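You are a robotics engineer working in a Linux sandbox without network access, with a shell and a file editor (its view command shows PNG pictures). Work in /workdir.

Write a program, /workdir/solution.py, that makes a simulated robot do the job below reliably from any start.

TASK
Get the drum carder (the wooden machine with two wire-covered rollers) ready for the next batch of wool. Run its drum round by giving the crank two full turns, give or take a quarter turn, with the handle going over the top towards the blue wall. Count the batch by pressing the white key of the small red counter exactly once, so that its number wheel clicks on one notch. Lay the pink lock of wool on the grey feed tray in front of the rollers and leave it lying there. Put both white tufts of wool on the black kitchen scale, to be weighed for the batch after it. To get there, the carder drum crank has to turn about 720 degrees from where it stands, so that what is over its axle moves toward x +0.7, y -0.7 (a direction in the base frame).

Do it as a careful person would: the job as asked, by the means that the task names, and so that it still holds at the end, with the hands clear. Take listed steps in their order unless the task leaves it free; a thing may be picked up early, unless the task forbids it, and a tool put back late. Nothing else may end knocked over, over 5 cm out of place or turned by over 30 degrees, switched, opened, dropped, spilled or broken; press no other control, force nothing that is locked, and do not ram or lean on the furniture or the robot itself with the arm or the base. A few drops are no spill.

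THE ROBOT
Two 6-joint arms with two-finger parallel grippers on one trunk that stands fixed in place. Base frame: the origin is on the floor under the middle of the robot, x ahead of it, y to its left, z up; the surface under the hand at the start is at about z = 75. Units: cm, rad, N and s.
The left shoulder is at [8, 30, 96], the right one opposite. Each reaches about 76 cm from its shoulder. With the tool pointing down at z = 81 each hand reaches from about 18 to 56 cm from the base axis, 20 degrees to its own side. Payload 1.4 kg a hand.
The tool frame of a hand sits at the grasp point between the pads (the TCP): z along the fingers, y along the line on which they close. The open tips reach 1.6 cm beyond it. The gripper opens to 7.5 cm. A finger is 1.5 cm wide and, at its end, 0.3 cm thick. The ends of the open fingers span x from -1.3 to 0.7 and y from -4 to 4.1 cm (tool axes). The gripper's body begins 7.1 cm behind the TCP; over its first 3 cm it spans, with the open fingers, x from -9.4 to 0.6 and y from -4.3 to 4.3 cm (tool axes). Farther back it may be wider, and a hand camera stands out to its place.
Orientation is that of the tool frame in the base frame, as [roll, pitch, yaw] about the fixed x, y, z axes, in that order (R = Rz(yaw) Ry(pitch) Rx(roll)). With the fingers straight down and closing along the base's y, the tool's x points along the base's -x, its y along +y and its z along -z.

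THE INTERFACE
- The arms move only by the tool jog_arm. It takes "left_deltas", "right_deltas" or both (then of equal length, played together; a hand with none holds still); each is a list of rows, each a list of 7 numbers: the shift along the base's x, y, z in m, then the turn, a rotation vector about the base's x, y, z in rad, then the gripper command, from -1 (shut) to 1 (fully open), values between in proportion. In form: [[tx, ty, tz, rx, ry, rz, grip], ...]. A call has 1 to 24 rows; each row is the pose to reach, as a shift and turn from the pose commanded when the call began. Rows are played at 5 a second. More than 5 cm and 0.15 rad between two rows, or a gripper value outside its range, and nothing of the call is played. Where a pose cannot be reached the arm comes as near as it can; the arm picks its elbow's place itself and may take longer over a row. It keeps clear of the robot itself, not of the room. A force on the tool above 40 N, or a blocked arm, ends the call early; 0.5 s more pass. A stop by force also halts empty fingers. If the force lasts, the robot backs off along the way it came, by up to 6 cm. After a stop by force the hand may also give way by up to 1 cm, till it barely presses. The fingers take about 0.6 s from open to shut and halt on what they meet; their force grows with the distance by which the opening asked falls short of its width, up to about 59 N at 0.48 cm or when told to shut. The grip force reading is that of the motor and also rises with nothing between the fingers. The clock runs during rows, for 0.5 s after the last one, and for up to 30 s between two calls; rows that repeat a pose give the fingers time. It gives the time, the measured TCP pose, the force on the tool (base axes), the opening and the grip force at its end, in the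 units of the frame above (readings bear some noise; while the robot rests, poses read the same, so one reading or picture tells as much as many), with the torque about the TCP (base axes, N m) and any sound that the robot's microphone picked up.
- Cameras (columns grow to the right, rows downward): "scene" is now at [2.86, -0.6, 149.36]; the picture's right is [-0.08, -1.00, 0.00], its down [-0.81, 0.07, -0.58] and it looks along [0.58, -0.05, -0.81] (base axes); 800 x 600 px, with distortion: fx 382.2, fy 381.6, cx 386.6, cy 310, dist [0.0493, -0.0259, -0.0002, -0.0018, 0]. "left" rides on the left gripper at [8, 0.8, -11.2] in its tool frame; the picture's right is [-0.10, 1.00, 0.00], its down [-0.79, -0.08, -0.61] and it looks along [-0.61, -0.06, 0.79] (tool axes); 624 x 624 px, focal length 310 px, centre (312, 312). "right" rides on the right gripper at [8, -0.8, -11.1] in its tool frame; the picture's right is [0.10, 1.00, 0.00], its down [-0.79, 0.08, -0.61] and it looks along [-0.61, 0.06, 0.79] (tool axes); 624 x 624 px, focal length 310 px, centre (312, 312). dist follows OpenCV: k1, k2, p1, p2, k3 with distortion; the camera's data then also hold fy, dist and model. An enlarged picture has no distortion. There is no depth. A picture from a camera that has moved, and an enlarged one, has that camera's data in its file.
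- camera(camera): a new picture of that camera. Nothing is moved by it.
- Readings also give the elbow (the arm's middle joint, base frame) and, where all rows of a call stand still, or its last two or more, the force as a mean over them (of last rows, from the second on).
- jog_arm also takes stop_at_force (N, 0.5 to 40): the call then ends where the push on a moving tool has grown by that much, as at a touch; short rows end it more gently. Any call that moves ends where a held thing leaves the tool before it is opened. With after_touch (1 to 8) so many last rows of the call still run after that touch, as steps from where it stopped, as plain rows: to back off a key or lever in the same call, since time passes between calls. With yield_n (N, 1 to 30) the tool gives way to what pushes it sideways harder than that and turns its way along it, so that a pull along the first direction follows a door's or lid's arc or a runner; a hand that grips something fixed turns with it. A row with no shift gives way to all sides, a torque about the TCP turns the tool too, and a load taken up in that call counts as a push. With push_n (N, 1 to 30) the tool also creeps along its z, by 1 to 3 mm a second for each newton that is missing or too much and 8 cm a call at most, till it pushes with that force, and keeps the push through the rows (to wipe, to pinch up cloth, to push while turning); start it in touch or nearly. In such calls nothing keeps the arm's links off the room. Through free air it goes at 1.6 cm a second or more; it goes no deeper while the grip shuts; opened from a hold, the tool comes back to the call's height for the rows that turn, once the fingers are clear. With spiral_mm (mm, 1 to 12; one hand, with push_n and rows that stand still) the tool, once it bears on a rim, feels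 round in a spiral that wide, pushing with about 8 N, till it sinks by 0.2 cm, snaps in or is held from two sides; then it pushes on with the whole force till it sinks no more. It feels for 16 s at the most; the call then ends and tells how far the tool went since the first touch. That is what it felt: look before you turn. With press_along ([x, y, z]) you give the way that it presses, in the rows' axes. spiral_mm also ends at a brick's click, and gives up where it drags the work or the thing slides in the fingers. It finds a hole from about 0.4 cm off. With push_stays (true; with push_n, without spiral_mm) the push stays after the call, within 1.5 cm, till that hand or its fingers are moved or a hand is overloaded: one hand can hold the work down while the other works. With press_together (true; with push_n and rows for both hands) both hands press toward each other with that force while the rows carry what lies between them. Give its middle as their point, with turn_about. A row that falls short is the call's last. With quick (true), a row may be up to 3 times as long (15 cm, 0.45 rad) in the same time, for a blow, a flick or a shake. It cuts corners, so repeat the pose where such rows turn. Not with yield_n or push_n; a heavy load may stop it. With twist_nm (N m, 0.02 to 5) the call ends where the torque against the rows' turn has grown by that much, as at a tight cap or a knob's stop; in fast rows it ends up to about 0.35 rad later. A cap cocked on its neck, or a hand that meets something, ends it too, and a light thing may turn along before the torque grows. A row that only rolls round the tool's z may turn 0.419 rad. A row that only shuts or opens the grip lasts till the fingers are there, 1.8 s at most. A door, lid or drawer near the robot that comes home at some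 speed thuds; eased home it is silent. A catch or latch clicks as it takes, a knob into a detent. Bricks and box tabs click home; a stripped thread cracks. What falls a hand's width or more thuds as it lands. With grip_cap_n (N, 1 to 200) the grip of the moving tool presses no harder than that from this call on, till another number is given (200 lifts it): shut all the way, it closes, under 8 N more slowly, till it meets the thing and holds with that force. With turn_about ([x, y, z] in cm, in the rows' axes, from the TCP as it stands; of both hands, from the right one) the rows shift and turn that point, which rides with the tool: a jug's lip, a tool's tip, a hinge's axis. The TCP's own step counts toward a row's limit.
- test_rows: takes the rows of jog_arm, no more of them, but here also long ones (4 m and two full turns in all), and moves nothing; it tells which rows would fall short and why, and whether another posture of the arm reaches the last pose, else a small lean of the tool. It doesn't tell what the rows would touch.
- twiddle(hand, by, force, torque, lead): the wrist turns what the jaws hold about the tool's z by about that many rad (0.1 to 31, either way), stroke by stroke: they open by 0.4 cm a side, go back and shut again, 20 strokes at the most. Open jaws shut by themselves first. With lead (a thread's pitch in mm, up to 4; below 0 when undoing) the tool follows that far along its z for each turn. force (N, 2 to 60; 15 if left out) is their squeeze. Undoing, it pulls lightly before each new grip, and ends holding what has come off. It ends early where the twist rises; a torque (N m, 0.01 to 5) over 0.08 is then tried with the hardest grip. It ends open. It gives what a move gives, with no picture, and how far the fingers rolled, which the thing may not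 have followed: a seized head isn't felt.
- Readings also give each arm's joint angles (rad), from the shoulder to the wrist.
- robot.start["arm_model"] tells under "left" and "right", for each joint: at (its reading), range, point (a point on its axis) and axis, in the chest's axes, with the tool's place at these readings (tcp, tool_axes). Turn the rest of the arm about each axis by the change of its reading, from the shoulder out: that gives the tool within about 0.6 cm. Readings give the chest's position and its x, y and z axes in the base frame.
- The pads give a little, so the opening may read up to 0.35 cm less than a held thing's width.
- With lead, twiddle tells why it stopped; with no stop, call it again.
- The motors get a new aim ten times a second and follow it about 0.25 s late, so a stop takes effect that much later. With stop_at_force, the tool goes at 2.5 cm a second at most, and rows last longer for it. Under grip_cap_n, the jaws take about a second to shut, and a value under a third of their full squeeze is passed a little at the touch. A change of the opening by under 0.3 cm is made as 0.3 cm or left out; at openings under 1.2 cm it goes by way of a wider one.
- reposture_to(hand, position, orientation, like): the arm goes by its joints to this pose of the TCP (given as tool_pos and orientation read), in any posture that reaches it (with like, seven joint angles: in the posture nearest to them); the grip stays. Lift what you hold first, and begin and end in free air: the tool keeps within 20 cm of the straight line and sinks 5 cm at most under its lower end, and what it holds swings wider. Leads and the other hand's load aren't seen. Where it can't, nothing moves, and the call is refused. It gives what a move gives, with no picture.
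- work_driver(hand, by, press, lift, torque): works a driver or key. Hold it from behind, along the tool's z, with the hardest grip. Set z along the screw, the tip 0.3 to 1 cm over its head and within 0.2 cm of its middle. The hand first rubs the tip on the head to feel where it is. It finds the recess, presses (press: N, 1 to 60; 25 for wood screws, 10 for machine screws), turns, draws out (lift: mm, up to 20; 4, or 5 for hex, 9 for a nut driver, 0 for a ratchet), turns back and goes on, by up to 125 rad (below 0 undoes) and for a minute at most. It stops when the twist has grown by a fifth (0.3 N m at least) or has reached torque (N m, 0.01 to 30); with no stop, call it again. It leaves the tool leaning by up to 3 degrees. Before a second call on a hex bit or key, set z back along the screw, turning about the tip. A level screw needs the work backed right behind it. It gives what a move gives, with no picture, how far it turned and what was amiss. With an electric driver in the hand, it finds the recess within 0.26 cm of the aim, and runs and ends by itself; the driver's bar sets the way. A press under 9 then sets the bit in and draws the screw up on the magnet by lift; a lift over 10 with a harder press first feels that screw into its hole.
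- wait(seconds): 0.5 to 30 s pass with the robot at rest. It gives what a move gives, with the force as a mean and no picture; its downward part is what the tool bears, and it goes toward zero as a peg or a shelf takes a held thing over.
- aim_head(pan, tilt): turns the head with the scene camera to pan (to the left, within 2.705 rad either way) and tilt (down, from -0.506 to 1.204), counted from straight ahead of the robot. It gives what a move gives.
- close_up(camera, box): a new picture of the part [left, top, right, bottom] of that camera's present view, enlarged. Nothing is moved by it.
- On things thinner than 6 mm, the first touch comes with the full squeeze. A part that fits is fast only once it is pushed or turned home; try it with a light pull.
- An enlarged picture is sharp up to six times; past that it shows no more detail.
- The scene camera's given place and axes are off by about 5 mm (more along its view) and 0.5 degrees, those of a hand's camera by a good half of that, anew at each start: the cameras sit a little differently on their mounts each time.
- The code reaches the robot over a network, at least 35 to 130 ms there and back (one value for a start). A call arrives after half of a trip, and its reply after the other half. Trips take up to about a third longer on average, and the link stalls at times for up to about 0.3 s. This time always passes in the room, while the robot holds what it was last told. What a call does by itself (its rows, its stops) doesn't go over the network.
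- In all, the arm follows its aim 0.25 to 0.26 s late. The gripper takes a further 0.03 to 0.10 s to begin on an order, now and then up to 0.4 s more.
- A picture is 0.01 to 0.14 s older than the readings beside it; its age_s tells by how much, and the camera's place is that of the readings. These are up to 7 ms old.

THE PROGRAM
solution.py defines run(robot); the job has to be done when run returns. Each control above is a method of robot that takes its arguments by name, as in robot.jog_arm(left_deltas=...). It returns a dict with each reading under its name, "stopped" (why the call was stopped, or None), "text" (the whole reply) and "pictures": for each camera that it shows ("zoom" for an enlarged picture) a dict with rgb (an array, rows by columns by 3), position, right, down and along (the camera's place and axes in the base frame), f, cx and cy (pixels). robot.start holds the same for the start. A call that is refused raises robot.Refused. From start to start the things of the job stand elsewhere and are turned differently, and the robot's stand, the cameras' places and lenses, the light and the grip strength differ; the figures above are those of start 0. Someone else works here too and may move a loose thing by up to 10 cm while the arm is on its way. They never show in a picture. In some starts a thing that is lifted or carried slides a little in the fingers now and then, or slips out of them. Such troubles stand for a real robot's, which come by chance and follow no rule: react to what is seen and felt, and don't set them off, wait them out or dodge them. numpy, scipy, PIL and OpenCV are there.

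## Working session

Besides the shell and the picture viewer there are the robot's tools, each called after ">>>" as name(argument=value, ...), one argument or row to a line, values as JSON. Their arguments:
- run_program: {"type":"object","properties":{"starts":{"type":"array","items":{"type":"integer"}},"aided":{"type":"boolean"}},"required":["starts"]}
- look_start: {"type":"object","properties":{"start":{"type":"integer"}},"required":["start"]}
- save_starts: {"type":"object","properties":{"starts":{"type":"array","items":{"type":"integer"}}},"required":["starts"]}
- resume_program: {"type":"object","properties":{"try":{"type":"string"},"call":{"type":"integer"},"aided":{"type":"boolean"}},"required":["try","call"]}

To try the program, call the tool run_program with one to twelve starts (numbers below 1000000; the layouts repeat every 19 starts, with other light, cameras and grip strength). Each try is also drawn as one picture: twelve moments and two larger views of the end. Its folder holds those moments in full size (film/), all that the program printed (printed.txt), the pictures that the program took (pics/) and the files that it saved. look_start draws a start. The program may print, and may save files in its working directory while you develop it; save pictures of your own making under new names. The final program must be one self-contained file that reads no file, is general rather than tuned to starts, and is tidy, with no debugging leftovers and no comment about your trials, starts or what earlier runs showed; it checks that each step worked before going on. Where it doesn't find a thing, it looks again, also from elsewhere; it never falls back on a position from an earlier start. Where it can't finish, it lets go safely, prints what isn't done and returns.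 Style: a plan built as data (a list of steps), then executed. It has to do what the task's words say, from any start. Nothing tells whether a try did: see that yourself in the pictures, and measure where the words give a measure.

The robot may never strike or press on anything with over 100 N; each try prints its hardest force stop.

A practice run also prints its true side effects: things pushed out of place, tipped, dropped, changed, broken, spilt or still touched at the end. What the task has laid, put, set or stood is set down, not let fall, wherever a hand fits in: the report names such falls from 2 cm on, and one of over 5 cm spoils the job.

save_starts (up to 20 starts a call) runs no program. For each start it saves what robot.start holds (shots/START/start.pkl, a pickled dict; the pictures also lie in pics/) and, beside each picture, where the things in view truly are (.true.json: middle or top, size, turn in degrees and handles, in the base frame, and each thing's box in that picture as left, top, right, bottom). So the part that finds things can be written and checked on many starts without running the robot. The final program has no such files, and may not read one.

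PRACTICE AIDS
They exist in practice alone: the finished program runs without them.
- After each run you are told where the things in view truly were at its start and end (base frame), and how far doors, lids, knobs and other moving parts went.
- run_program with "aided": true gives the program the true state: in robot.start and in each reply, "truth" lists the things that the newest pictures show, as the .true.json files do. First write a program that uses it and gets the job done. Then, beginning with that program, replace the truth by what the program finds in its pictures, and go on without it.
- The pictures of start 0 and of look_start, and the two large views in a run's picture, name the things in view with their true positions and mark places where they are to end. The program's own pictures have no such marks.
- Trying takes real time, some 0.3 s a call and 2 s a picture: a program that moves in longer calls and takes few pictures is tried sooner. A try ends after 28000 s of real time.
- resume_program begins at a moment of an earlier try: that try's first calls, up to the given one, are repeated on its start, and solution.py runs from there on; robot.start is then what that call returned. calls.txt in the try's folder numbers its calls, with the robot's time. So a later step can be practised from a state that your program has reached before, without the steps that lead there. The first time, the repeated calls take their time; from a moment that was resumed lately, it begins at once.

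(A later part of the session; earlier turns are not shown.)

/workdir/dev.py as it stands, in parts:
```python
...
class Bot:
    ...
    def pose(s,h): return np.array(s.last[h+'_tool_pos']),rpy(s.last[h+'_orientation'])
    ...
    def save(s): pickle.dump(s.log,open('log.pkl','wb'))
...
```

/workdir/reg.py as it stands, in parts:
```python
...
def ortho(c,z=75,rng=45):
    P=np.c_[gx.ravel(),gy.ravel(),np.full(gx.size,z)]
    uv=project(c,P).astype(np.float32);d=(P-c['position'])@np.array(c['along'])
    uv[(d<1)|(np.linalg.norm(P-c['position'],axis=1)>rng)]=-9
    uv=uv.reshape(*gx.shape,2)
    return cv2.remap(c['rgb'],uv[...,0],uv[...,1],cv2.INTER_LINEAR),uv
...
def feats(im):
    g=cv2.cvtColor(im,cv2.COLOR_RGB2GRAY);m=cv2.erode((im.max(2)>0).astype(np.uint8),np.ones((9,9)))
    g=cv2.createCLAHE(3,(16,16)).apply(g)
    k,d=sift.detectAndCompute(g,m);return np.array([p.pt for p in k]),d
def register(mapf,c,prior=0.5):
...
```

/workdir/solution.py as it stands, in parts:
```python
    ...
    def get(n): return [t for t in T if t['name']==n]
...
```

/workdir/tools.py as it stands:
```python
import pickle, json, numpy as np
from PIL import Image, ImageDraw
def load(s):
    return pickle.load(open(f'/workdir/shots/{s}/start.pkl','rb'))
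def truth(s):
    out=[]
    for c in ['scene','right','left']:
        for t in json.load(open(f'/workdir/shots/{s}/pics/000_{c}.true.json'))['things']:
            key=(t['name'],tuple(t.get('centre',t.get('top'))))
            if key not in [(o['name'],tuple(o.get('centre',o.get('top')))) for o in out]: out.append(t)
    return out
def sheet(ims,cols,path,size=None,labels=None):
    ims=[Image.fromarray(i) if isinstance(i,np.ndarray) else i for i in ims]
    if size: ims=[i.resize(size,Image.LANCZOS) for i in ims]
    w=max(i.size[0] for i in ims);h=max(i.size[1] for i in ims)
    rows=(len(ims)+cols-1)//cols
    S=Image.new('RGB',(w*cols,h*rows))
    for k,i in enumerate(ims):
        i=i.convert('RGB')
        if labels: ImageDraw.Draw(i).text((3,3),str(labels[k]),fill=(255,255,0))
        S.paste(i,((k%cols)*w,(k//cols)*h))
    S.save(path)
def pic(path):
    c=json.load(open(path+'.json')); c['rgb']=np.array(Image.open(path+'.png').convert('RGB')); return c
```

View /workdir/tmp/a.png

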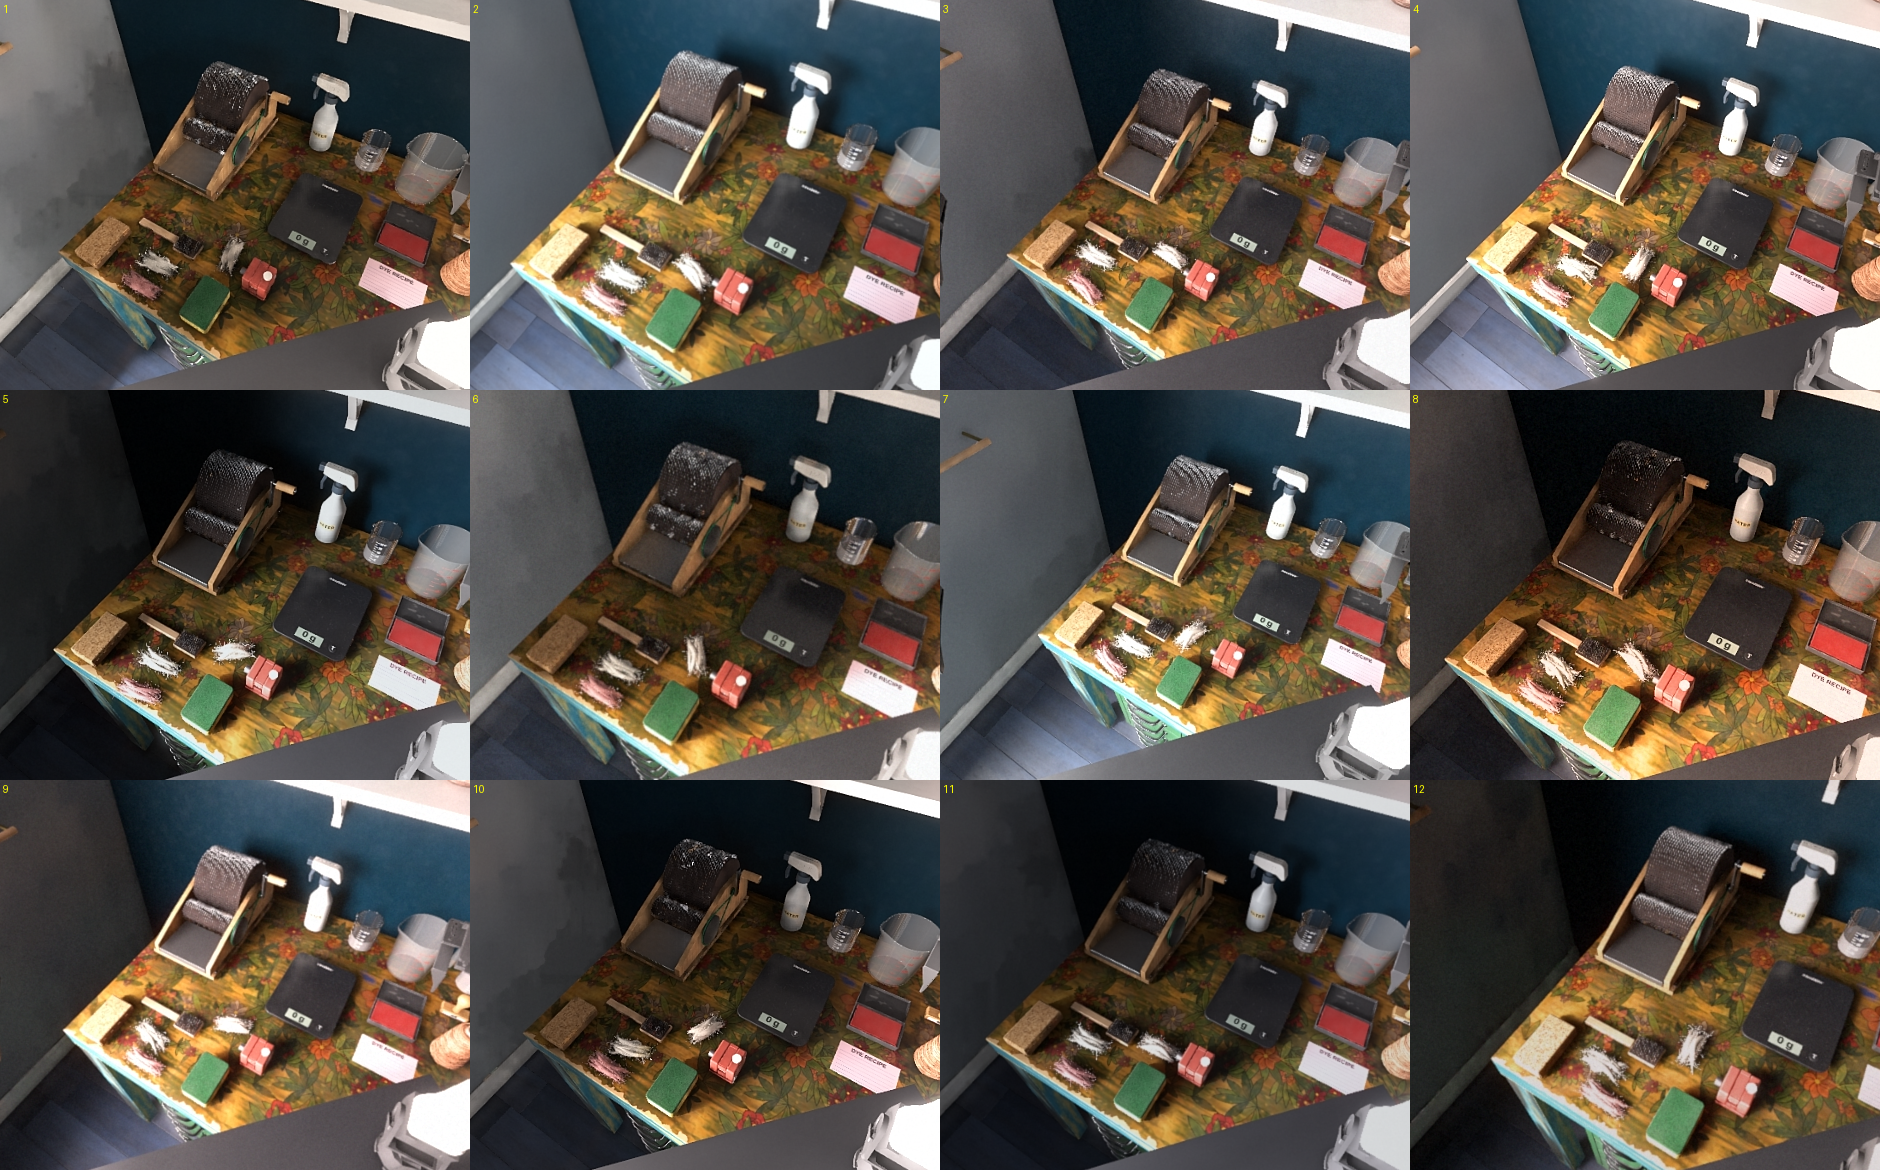

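View /workdir/tmp/b.png

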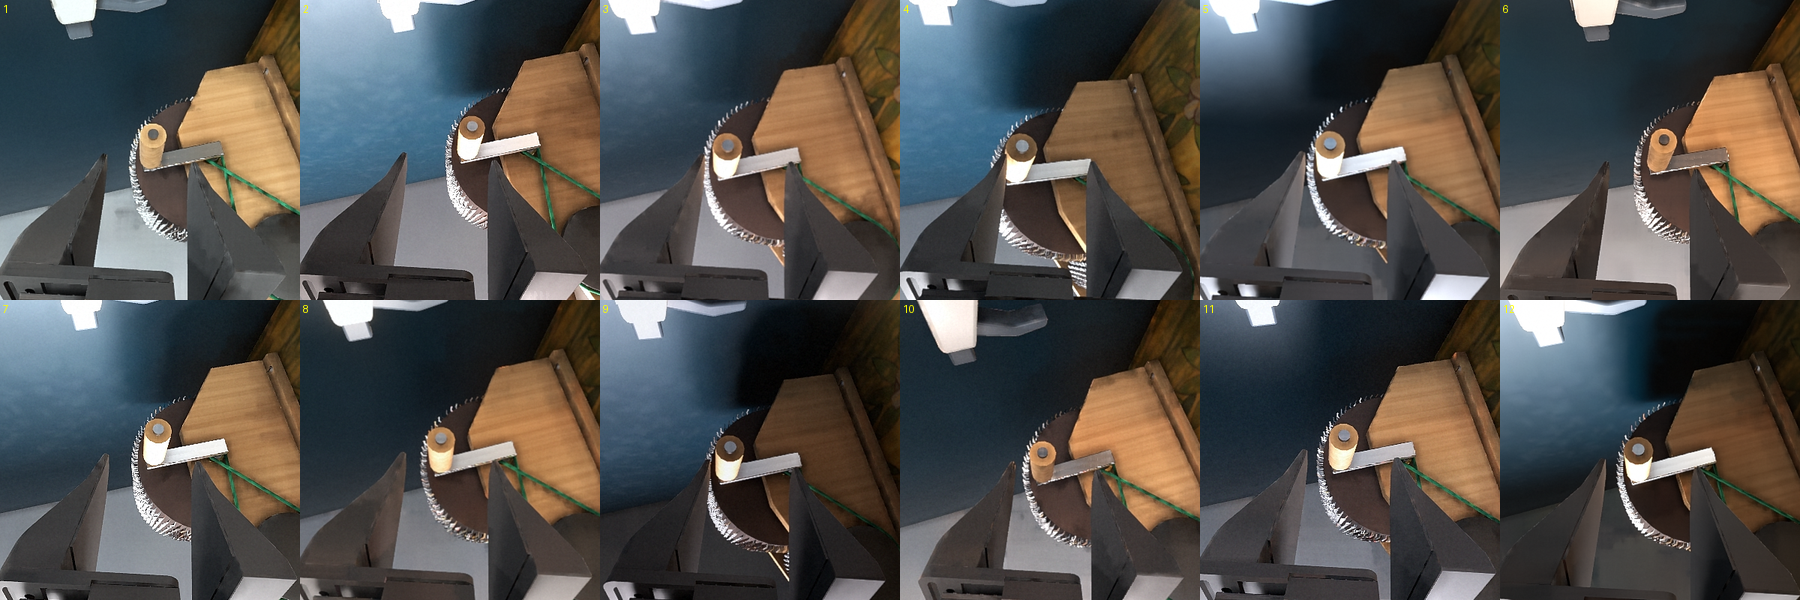

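```bash
cd /workdir; cat > geo.py <<'EOF'
import cv2
import numpy as np
from scipy.optimize import least_squares, minimize
from scipy.spatial.transform import Rotation

TABLE = 75.0
UP = np.array([0.0, 0.0, 1.0])


# ---------------------------------------------------------------- geometry

def turn(vector):
    return cv2.Rodrigues(np.asarray(vector, float))[0]


def turn_between(start, end):
    return Rotation.from_matrix(end @ start.T).as_rotvec()


def heading(angle):
    return np.array([np.cos(angle), np.sin(angle), 0.0])


def wrap(angle, period=2 * np.pi):
    return (angle + period / 2) % period - period / 2


def pointing_down(yaw, lean=0.0, toward=None):
    """Fingers down, closing across `yaw`, their tips leaning toward the heading `toward`."""
    toward = yaw if toward is None else toward
    return turn(lean * np.cross(heading(toward), UP)) @ turn(yaw * UP) @ np.diag([-1.0, 1.0, -1.0])


class View:
    """A picture with its camera."""

    def __init__(self, rgb, position, axes, focal, centre, dist=None):
        self.rgb, self.position, self.axes = rgb, np.asarray(position, float), axes
        self.focal, self.centre, self.dist = np.asarray(focal, float), np.asarray(centre, float), dist

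    @classmethod
    def of(cls, picture):
        axes = Rotation.from_matrix(np.column_stack([picture[k] for k in ("right", "down", "along")]))
        return cls(picture["rgb"], picture["position"], axes.as_matrix(),
                   (picture["f"], picture.get("fy", picture["f"])),
                   (picture["cx"], picture["cy"]), picture.get("dist"))

    def moved(self, rotation, shift):
        return View(self.rgb, self.position + shift, rotation @ self.axes, self.focal, self.centre, self.dist)

    def project(self, points):
        local = (np.asarray(points, float) - self.position) @ self.axes
        x, y = np.moveaxis(local[..., :2] / np.maximum(local[..., 2:], 1e-2), -1, 0)
        if self.dist is not None:
            k1, k2, p1, p2, k3 = self.dist
            r = np.minimum(x * x + y * y, 2.5)
            gain = 1 + r * (k1 + r * (k2 + r * k3))
            x, y = (x * gain + 2 * p1 * x * y + p2 * (r + 2 * x * x),
                    y * gain + 2 * p2 * x * y + p1 * (r + 2 * y * y))
        return np.stack([x, y], -1) * self.focal + self.centre

    def sample(self, image, points):
        """Values of `image` where a two-dimensional array of points shows; zero outside."""
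        pixels = np.clip(self.project(points), -9, 9999).astype(np.float32)
        return cv2.remap(image, pixels[..., 0], pixels[..., 1], cv2.INTER_LINEAR)


def stitch(tiles):
    """One view from enlarged pictures that share a camera pose."""
    focal = tiles[0].focal
    low = np.min([-t.centre / t.focal for t in tiles], 0)
    high = np.max([(t.rgb.shape[1::-1] - t.centre) / t.focal for t in tiles], 0)
    width, height = ((high - low) * focal).astype(int)
    centre, canvas = -low * focal, np.zeros((height, width, 3), np.uint8)
    for tile in tiles:
        scale = focal / tile.focal
        cv2.warpAffine(tile.rgb, np.c_[np.diag(scale), centre - tile.centre * scale], (width, height),
                       canvas, borderMode=cv2.BORDER_TRANSPARENT)
    return View(canvas, tiles[0].position, tiles[0].axes, focal, centre)


class Patch:
    """What a view shows on a plane, as an image with `scale` pixels to the cm."""

    def __init__(self, view, middle, half, scale, across=(1, 0, 0), down=(0, 1, 0)):
        self.scale, self.axes = scale, np.array([across, down], float)
        half = np.ones(2) * half
        self.corner = np.asarray(middle, float) - half @ self.axes
        self.points = self.point(np.dstack(np.meshgrid(*[np.arange(2 * h * scale) for h in half])))
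        self.rgb = view.sample(view.rgb, self.points)
        self.seen = view.sample((view.rgb.max(2) > 0).astype(np.uint8), self.points) > 0

    def point(self, pixel):
        return self.corner + np.asarray(pixel) / self.scale @ self.axes
EOF
cat > data.py <<'EOF'
import pickle, numpy as np, cv2
from PIL import Image
from geo import *
from tools import sheet, load
np.set_printoptions(precision=2,suppress=True,linewidth=200)
def log(s): return pickle.load(open(f'/workdir/runs/016_start{s}/log.pkl','rb'))
def scene(G): return stitch([View.of(g['pic']) for g in G[1:5]])
def true(G,n): return [t for t in G[0]['truth'] if t['name']==n]
EOF
cat > d2.py <<'EOF'
from reg import *
for s in (2,3,4,9,10,11):
    G=pickle.load(open(f'runs/016_start{s}/log.pkl','rb'));A=Arm(load(s),'right')
    M=ortho(G[0]['pic'],rng=200)[0]
    for g in G[1:5]:
        im,_=ortho(g['pic'],rng=200);m=cv2.erode((im.max(2)>0).astype(np.uint8),np.ones((5,5)))>0;M[m]=im[m]
    mf=feats(M);out=[];Q=[]
    for g in (G[5],G[7],G[8],G[10]):
        x,n,e=register(mf,g['pic']);c=g['pic'];q=np.array(g['read']['right_joint angles'])[A.idx];p,R=A.fk(q)
        dt=x[3:]+(rv(x[:3])-np.eye(3))@(p-c['position'])
        q2,_=A.ik(p+dt,rv(x[:3])@R,q);Q.append((q,q2-q,p+dt));out.append(str(np.degrees(q2-q).round(1)))
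    print(s,*out,'| err with key offsets',[np.linalg.norm(A.fk(q+Q[1][1])[0]-p).round(1) for q,_,p in Q])
EOF
python d2.py; python -c "
from data import *
ims=[]
for s in (1,2,6,8,9,12):
    G=log(s);v=scene(G)
    if s==1: Image.fromarray(v.rgb).save('tmp/b.png');print(v.rgb.shape)
    ims.append(Patch(v,[38,-3,76.3],[18,24],12).rgb[::-1])
sheet(ims,3,'tmp/a.png')
"
```

```text
2 [-0.2 -4.9  5.4 -4.6 -1.6  1.7] [ 1.9 -5.   5.2 -4.5  0.1  3.4] [ 1.5 -4.6  6.  -5.5  0.1  3.1] [ 2.4 -3.6  5.7 -5.6  1.1  3.4] | err with key offsets [np.float64(1.3), np.float64(0.0), np.float64(0.7), np.float64(1.3)]
3 [-1.4  1.   0.5  1.7 -3.6 -1.7] [-1.7  0.   0.   2.3 -1.4 -3. ] [-1.7 -0.5  1.2  1.9 -1.9 -2.9] [-1.4 -1.   2.7  1.2 -1.8 -2.7] | err with key offsets [np.float64(1.3), np.float64(0.0), np.float64(0.4), np.float64(0.9)]
4 [ 1.6  3.5 -3.   6.6  2.1 -4.5] [ 0.3  4.2 -4.8  7.   1.3 -4.8] [-0.3  4.3 -5.9  8.3  1.4 -5. ] [-1.2  4.2 -5.4  8.5  0.9 -6.5] | err with key offsets [np.float64(1.2), np.float64(0.0), np.float64(0.6), np.float64(1.3)]
9 [ 0.6  2.8 -4.1  4.3  1.8 -1.4] [-0.2  2.5 -3.2  3.2  2.8 -2.4] [-0.3  3.1 -4.8  4.7  2.5 -2.5] [-0.6  2.3 -2.9  3.7  2.2 -3. ] | err with key offsets [np.float64(1.2), np.float64(0.0), np.float64(0.3), np.float64(0.4)]
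10 [-0.9 -1.1  0.4  1.4  0.1  4.6] [-0.1 -1.5  0.1  2.2  1.4  4.7] [-1.3  0.5 -2.2  2.4  1.3  3.5] [-0.5 -0.8  1.3  0.9  1.2  4. ] | err with key offsets [np.float64(0.4), np.float64(0.0), np.float64(1.3), np.float64(1.1)]
11 [ 2.4  1.9 -1.6  0.5  0.9  0.1] [ 0.9  2.2 -2.5  0.7 -0.7 -0.4] [ 0.8  2.3 -3.4  1.7 -0.6 -0.3] [ 0.4  2.8 -4.6  2.7 -0.8 -1.2] | err with key offsets [np.float64(1.1), np.float64(0.0), np.float64(0.3), np.float64(0.6)]
(1170, 1416, 3)
```

View /workdir/tmp/a.png

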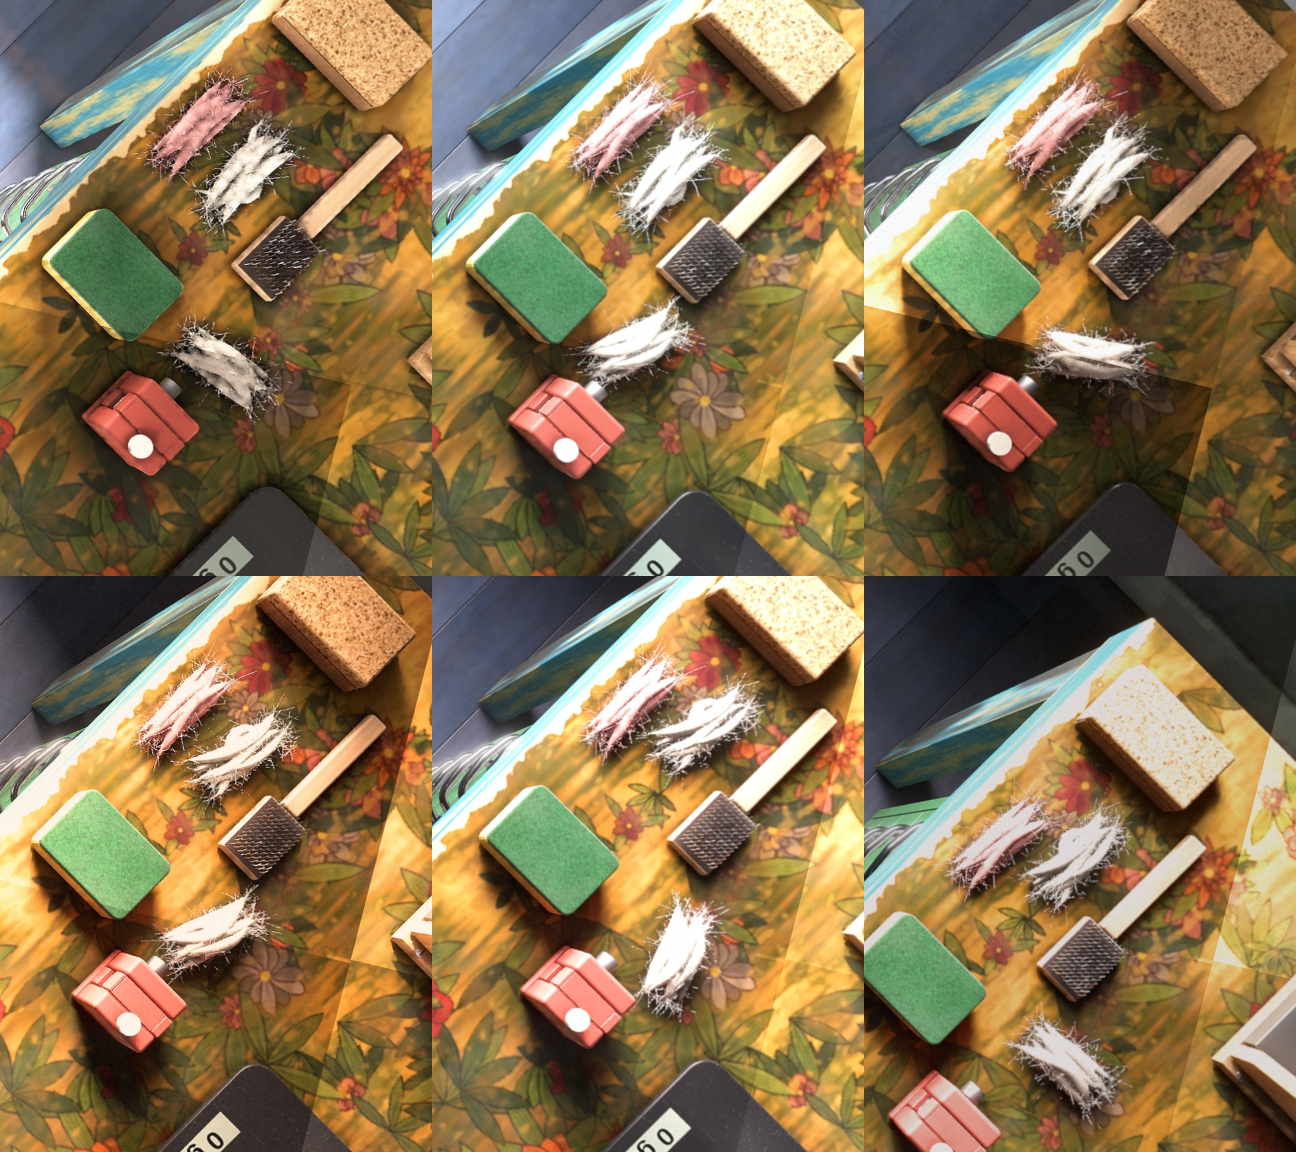

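View /workdir/tmp/b.png

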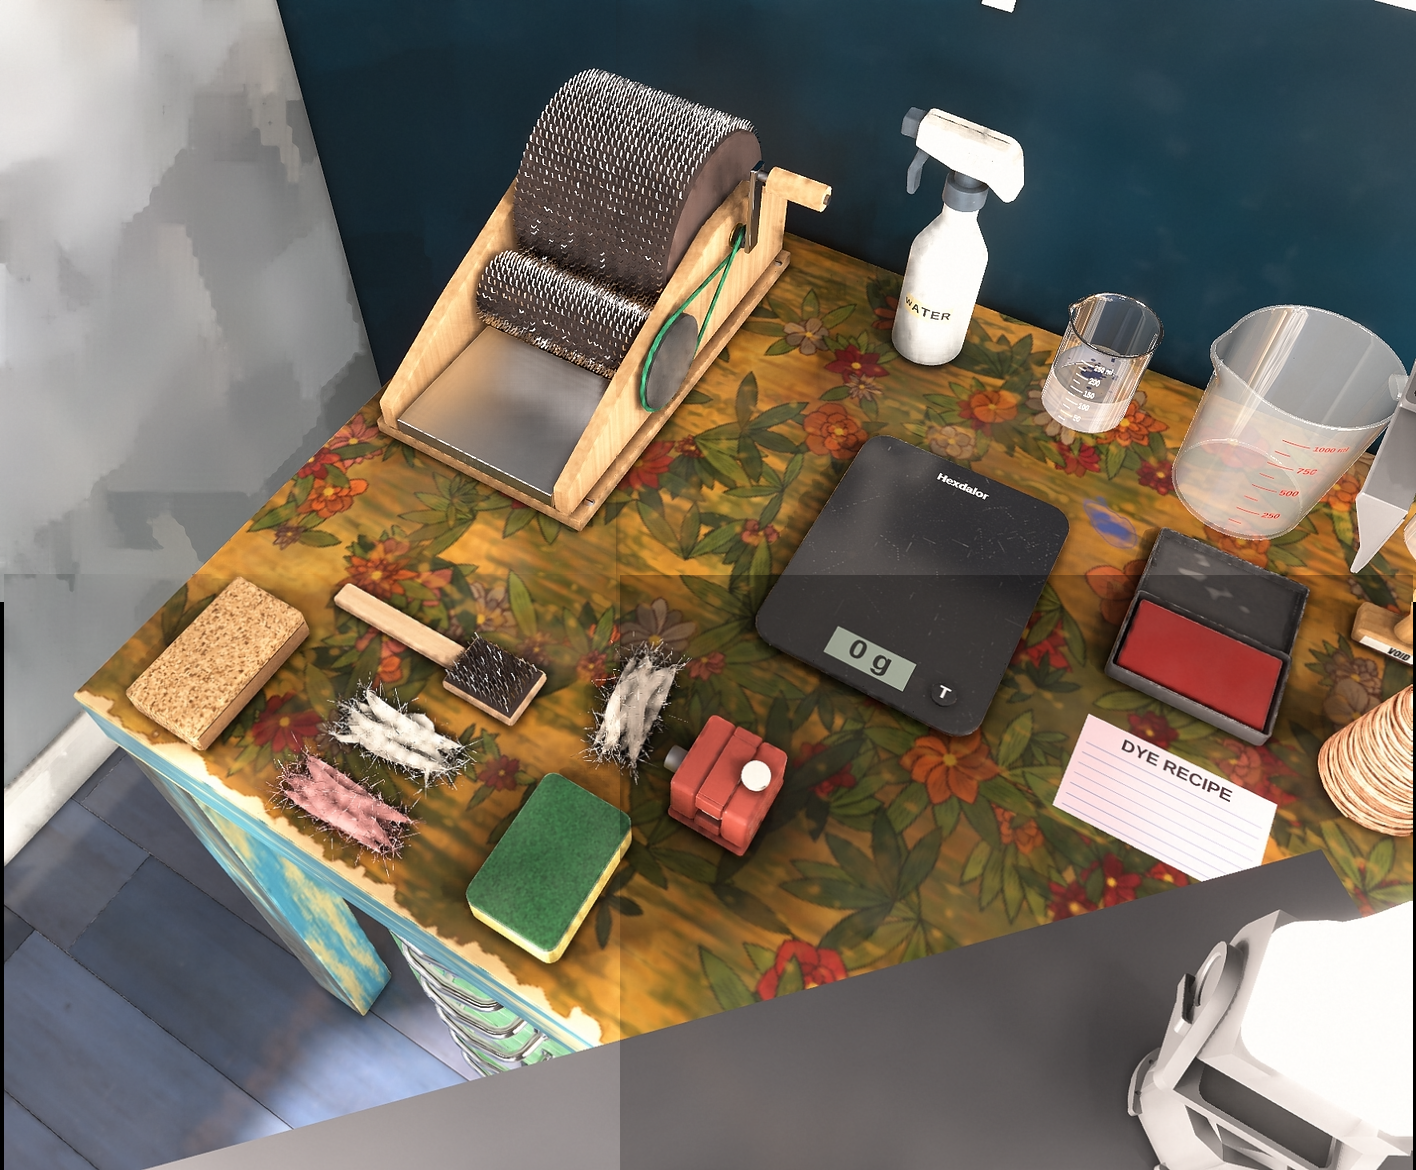

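```bash
cd /workdir; cat > see.py <<'EOF'
from geo import *
#BEGIN
# ---------------------------------------------------------------- finding things

BENCH_MIDDLE, BENCH_HALF = np.array([50.0, -20.0, TABLE]), np.array([38.0, 50.0])
TUFT_HEIGHT, SCALE_TOP, KEY_TOP, TRAY_TOP = 2.1, TABLE + 1.8, TABLE + 6.1, TABLE + 3.0
AXLE_HEIGHT, CRANK_RADIUS, HANDLE_END = TABLE + 10.8, 6.7, 16.7
TOWARD_WALL = np.arctan2(-0.7, 0.7)


def at_height(point, z):
    return np.array([point[0], point[1], z])


def warmth(rgb, blur=1.0):
    """About 0 on grey, white and blue; 0.3 and more on wood and on the table's paint."""
    red, green, blue = np.moveaxis(cv2.GaussianBlur(rgb.astype(np.float32), (0, 0), blur), -1, 0)
    top = np.maximum(red, green)
    return np.clip((top - blue) / (top + 12), 0, 0.5)


def redness(rgb):
    """Positive on pink and red, about 0 on grey, white, wood and yellow."""
    red, green, blue = np.moveaxis(rgb.astype(np.float32), -1, 0)
    return (red - green - np.maximum(green - blue, 0)) / (red + 20)


def box_mean(image, scale, angle, length, width, along=0.0, aside=0.0):
    """At each pixel, the mean over a turned and shifted rectangle (cm)."""
    reach = int(scale * np.hypot(abs(along) + length / 2, abs(aside) + width / 2)) + 2
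    y, x = np.mgrid[-reach:reach + 1, -reach:reach + 1] / scale
    a, b = x * np.cos(angle) + y * np.sin(angle), y * np.cos(angle) - x * np.sin(angle)
    kernel = (np.clip((length / 2 - abs(a - along)) * scale + 0.5, 0, 1)
              * np.clip((width / 2 - abs(b - aside)) * scale + 0.5, 0, 1))
    return cv2.filter2D(image, -1, (kernel / kernel.sum()).astype(np.float32))


def ring_means(image, scale, radius, size, count=8):
    """At each pixel, the means over small squares spaced round a circle (cm)."""
    return np.array([box_mean(image, scale, a, size, size, radius) for a in np.arange(count) * 2 * np.pi / count])


def peak(score):
    row, column = np.unravel_index(score.argmax(), score.shape)
    return np.array([column, row], float), float(score[row, column])


def shrink(image, factor):
    return cv2.resize(image.astype(np.float32), None, fx=1 / factor, fy=1 / factor, interpolation=cv2.INTER_AREA)


class Tuft:
    def __init__(self, middle, yaw, pinkness, score):
        self.middle, self.yaw, self.pinkness, self.score = middle, yaw, pinkness, score


def find_tufts(view, middle=BENCH_MIDDLE, half=BENCH_HALF, floor=TABLE, least=0.02):
    """Pale spindles with loose fibres at both ends, the likeliest first."""
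    patch = Patch(view, at_height(middle, floor + TUFT_HEIGHT / 2), half, 12)
    rgb = cv2.GaussianBlur(patch.rgb.astype(np.float32), (0, 0), 0.6)
    blue = np.log(rgb[..., 2] + 25)
    fibres = cv2.morphologyEx(blue, cv2.MORPH_TOPHAT, cv2.getStructuringElement(cv2.MORPH_ELLIPSE, (5, 5)))
    fibres = shrink(np.clip(fibres - 0.08, 0, 0.5), 3)
    level = shrink(np.where(patch.seen, blue, 5.5), 3)
    angles, scores = np.radians(np.arange(0, 180, 10)), []
    for angle in angles:
        core = np.minimum(*[box_mean(level, 4, angle, 2.8, 2.0, along) for along in (-1.4, 1.4)])
        flank = np.maximum(*[box_mean(level, 4, angle, 4.5, 0.8, 0, aside) for aside in (-2.3, 2.3)])
        ends = [box_mean(fibres, 4, angle, 2.0, 3.0, along) for along in (-3.7, 3.7)]
        scores.append(np.maximum(core - flank, 0) * np.sqrt(np.maximum(ends[0] * ends[1], 0)))
    best, angle_at = np.max(scores, 0), angles[np.argmax(scores, 0)]
    body = cv2.morphologyEx(cv2.GaussianBlur(blue, (0, 0), 1.5), cv2.MORPH_CLOSE, np.ones((5, 5)))
    tufts = []
    while len(tufts) < 5:
        pixel, score = peak(best)
        if score < least:
            break
        centre, yaw = patch.point(pixel * 3 + 1), angle_at[int(pixel[1]), int(pixel[0])]
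        cv2.ellipse(best, (tuple(pixel), (48, 26), np.degrees(yaw)), 0, -1)
        near = np.linalg.norm(patch.points - centre, axis=2) < 6.5
        points, values, pink = patch.points[near], body[near], redness(rgb[near])
        for _ in range(3):
            along, aside = abs((points - centre) @ np.column_stack([heading(yaw), heading(yaw + np.pi / 2)])).T
            core, window = (along < 2.8) & (aside < 1.0), (along < 5.0) & (aside < 2.3)
            split = 0.6 * np.median(values[core]) + 0.4 * np.percentile(values[window], 10)
            inside = points[window & (values >= split)]
            centre, spread = inside.mean(0), np.cov(inside[:, :2].T)
            yaw = np.arctan2(2 * spread[0, 1], spread[0, 0] - spread[1, 1]) / 2
        tufts.append(Tuft(centre, yaw, float(np.percentile(pink[core], 75)), score))
    return tufts


def find_key(view, middle=BENCH_MIDDLE, half=BENCH_HALF, least=0.03):
    """The top of a white disc with red round it."""
    patch = Patch(view, at_height(middle, KEY_TOP), half, 8)
    level = np.log(patch.rgb[..., 2].astype(np.float32) + 25)
    disc = ring_means(level, 8, 0.55, 0.4).min(0)
    contrast = disc - np.sort(ring_means(level, 8, 1.5, 0.4), 0)[-3]
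    red = np.median(ring_means(redness(patch.rgb), 8, 1.6, 0.5), 0)
    pixel, score = peak(cv2.GaussianBlur(np.maximum(contrast, 0) * np.clip(red, 0, 0.25), (0, 0), 1))
    return (patch.point(pixel), score) if score > least else None


def find_scale(view, least=0.1):
    """The middle of the pan of a dark rectangle, and the heading from its display to that pan."""
    patch = Patch(view, at_height(BENCH_MIDDLE, SCALE_TOP), BENCH_HALF, 6)
    colour = shrink(warmth(patch.rgb), 2)
    found = []
    for angle in np.radians(np.arange(0, 180, 4)):
        sides = [(16, 1.2, 0, side * 8.5, 0, side) for side in (-1, 1)]
        sides += [(1.2, 12, side * 11, 0, side, 0) for side in (-1, 1)]
        steps = [box_mean(colour, 3, angle, l, w, a + 0.8 * da, b + 0.8 * db)
                 - box_mean(colour, 3, angle, l, w, a - 0.8 * da, b - 0.8 * db) for l, w, a, b, da, db in sides]
        found.append((*peak((np.min(steps, 0) + np.mean(steps, 0)) / 2), angle))
    pixel, score, angle = max(found, key=lambda entry: entry[1])
    if score < least:
        return None
    centre = patch.point(pixel * 2 + 0.5)
    top = Patch(view, centre, (10, 7), 3, heading(angle), heading(angle + np.pi / 2)).rgb[..., 1].astype(np.float32)
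    bright = cv2.blur(top, (5, 15))
    if bright[:, :13].max() < bright[:, -13:].max():
        angle += np.pi
    return centre + 1.9 * heading(angle), angle, score


class Carder:
    """Its axes: `feed` from the tray to the drum, `side` out along the crank handle, and up."""

    def __init__(self, x, y, yaw):
        self.origin, self.yaw = np.array([x, y, 0.0]), yaw
        self.feed, self.side = heading(yaw), heading(yaw - np.pi / 2)

    def place(self, local):
        return self.origin + np.asarray(local, float) @ np.array([self.feed, self.side, UP])

    def handle(self, angle, out):
        return self.place([CRANK_RADIUS * np.sin(angle), out, AXLE_HEIGHT + CRANK_RADIUS * np.cos(angle)])


def carder_edges():
    """Points on the borders between wood and grey, and the direction to the wood at each."""
    rim = lambda u, w: (u, w, np.interp(u, [-25.2, -3.8], [79.0, 88.6]) - 75 + TABLE)
    lines = [((-24.8, -7.6, TRAY_TOP), (-16, -7.6, TRAY_TOP), (0, -1, 0)),
             (rim(-24.5, 7.6), rim(-15, 7.6), (0, 1, 0)),
             (rim(-15, 7.6), rim(-5, 7.6), (0, 1, 0)),
             ((-25.4, -6.5, TRAY_TOP - 0.4), (-25.4, 0, TRAY_TOP - 0.4), (-0.7, 0, -0.7)),
             ((-25.4, 0, TRAY_TOP - 0.4), (-25.4, 6.5, TRAY_TOP - 0.4), (-0.7, 0, -0.7)),
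             (rim(-9, -7.6), rim(-7, -7.6), (0, -1, 0))]
    return (np.array([np.linspace(a, b, 12) for a, b, _ in lines]),
            np.array([d for _, _, d in lines], float)[:, None])


def find_carder(view, least=0.15):
    points, normals = carder_edges()
    grey = np.array([[[u, w, z] for w in np.linspace(-5, 5, 6)]
                     for u, z in ((-22, TRAY_TOP), (-12, TABLE + 9), (-7, TABLE + 15), (-2, TABLE + 19))])

    def fit(image, origins, yaw, gap):
        carder = Carder(0, 0, yaw)
        look = lambda local: view.sample(image, origins[:, None] + carder.place(local).reshape(-1, 3)).reshape(
            len(origins), len(local), -1).mean(2)
        steps = look(points + gap * normals) - look(points - gap * normals)
        return (steps.mean(1) + steps.min(1) - look(grey).max(1)) / 1.5

    coarse, fine = warmth(view.rgb, 5), warmth(view.rgb, 1.5)
    origins = np.array([[x, y, 0.0] for x in np.arange(45, 100, 1.0) for y in np.arange(-60, 20, 1.0)])
    found = []
    for yaw in TOWARD_WALL + np.radians(np.arange(-32, 33, 4)):
        score = fit(coarse, origins, yaw, 0.8)
        found.append((score.max(), *origins[score.argmax(), :2], yaw))
    pose = np.array(max(found)[1:])
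    for image, gap in ((coarse, 0.6), (fine, 0.25)):
        result = minimize(lambda p: -fit(image, np.array([[p[0], p[1], 0]]), p[2], gap)[0], pose,
                          method="Nelder-Mead",
                          options={"initial_simplex": [pose, *(pose + np.diag([0.5, 0.5, 0.03]))], "fatol": 1e-5})
        pose = result.x
    return (Carder(*pose), -result.fun) if -result.fun > least else None


def find_handle(view, carder, least=0.08):
    """The grey pin in the end of the wooden handle: its place, and the crank's angle from the top."""
    axle = carder.place([0, HANDLE_END, AXLE_HEIGHT])
    patch = Patch(view, axle, CRANK_RADIUS + 3, 16, carder.feed, UP)
    colour = warmth(patch.rgb, 0.7)
    score = np.sort(ring_means(colour, 16, 0.68, 0.15), 0)[1] - ring_means(colour, 16, 0.2, 0.15).max(0)
    off_circle = abs(np.linalg.norm(patch.points - axle, axis=2) - CRANK_RADIUS)
    pixel, score = peak(cv2.GaussianBlur(score, (0, 0), 1) * (off_circle < 1.5))
    if score < least:
        return None
    pin = patch.point(pixel)
    return pin, np.arctan2((pin - axle) @ carder.feed, pin[2] - AXLE_HEIGHT), score


class TableMap:
    """Landmarks in the table's pattern as the head saw them; they tell where the hand's camera truly is."""
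    SCALE = 12

    def __init__(self, view):
        self.places, self.descriptors = self.landmarks(Patch(view, BENCH_MIDDLE, BENCH_HALF, self.SCALE))

    @staticmethod
    def landmarks(patch):
        grey = cv2.createCLAHE(3, (16, 16)).apply(cv2.cvtColor(patch.rgb, cv2.COLOR_RGB2GRAY))
        mask = cv2.erode(patch.seen.astype(np.uint8), np.ones((9, 9)))
        keys, descriptors = cv2.SIFT_create(contrastThreshold=0.01).detectAndCompute(grey, mask)
        return patch.point(np.reshape([key.pt for key in keys], (-1, 2))), descriptors

    def locate(self, view):
        """The view with its camera's pose corrected, or None where too little of the table shows."""
        patch = Patch(view, at_height(view.position, TABLE), 42, self.SCALE)
        places, descriptors = self.landmarks(patch)
        if len(places) < 30:
            return None
        pairs = np.array([(a.queryIdx, a.trainIdx) for a, b in cv2.BFMatcher().knnMatch(descriptors, self.descriptors, k=2)
                          if a.distance < 0.85 * b.distance], int).reshape(-1, 2)
        seen, known = places[pairs[:, 0]], self.places[pairs[:, 1]]
        close = np.linalg.norm(seen - known, axis=1) < 10
        seen, known = seen[close], known[close]
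        if len(seen) < 30:
            return None
        inliers = cv2.findHomography(seen[:, :2], known[:, :2], cv2.RANSAC, 0.25)[1].ravel() > 0
        if inliers.sum() < 30:
            return None
        pixels, known = view.project(seen[inliers]), known[inliers]
        fit = least_squares(lambda x: (view.moved(turn(x[:3]), x[3:]).project(known) - pixels).ravel(),
                            np.zeros(6), loss="soft_l1")
        self.stat = inliers.sum(), np.median(abs(fit.fun))
        if np.median(abs(fit.fun)) > 2 or np.linalg.norm(fit.x[:3]) > 0.3 or np.linalg.norm(fit.x[3:]) > 6:
            return None
        return view.moved(turn(fit.x[:3]), fit.x[3:])
EOF
cat > d3.py <<'EOF'
from data import *; from see import *; import time
for s in range(1,13):
    G=log(s);v=scene(G);t0=time.time()
    k,ks=find_key(v);tk=np.array(true(G,'counter key')[0]['handles'][0]);b=k-tk
    W=true(G,'lock of wool')+true(G,'wisp of wool');o=[]
    for t in find_tufts(v,least=0.003):
        w=min(W,key=lambda w:np.linalg.norm(t.middle-w['centre']));e=t.middle-w['centre']-b
        o.append('%.3f p%.2f '%(t.score,t.pinkness)+('%s %d'%(e[:2].round(1),np.degrees(wrap(t.yaw-np.radians(w['yaw']),np.pi))) if np.linalg.norm(e)<3 else 'X%s'%t.middle[:2].round()))
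    p,a,sc=find_scale(v);c,cs=find_carder(v)
    print(s,'key %.2f'%ks,b[:2].round(1),'scale %.2f'%sc,(p-true(G,'kitchen scale pan')[0]['top']-b)[:2].round(1),int(np.degrees(wrap(a))),'carder %.2f'%cs,(c.origin-true(G,'carder drum crank')[0]['pivot']-b)[:2].round(1),np.degrees(c.yaw).round(1),'%.1fs'%(time.time()-t0));print('   ',' | '.join(o))
EOF
python d3.py
```

```text
Traceback (most recent call last):
  File "/workdir/d3.py", line 9, in <module>
    p,a,sc=find_scale(v);c,cs=find_carder(v)
                         ^^^^
TypeError: cannot unpack non-iterable NoneType object
```

```bash
cd /workdir; cat > d4.py <<'EOF'
from data import *; from see import *
ims=[]
for s in (1,6,9,12):
    G=log(s);v=scene(G);k,ks=find_key(v);b=k-np.array(true(G,'counter key')[0]['handles'][0])
    O=true(G,'carder drum crank')[0]['pivot']+b;c=Carder(O[0],O[1],-np.pi/4);c2,sc=find_carder(v,-9);print(sc,c2.origin-O,c2.yaw)
    a=v.rgb.copy();w=cv2.cvtColor((warmth(v.rgb,1.5)*500).astype(np.uint8),cv2.COLOR_GRAY2RGB)
    for im in(a,w):
        for p in v.project(c.place(carder_edges()[0].reshape(-1,3))): cv2.circle(im,tuple(p.round().astype(int)),1,(255,0,255),-1)
    x,y=v.project(c.place([-8,0,84])).astype(int);y=max(y,240)
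    ims+=[a[y-240:y+240,x-240:x+260],w[y-240:y+240,x-240:x+260]]
sheet(ims,4,'tmp/a.png')
EOF
python d4.py
```

```text
0.07943978160619736 [ 13.22  10.64 -85.8 ] -0.8237807618007174
0.10163313150405884 [-11.18  23.52 -85.8 ] -1.1185215834999984
0.08461949229240417 [ -2.02   0.01 -85.8 ] -0.7887384772158961
0.097636379301548 [ -1.94  -0.01 -85.8 ] -0.7860550646224921
```

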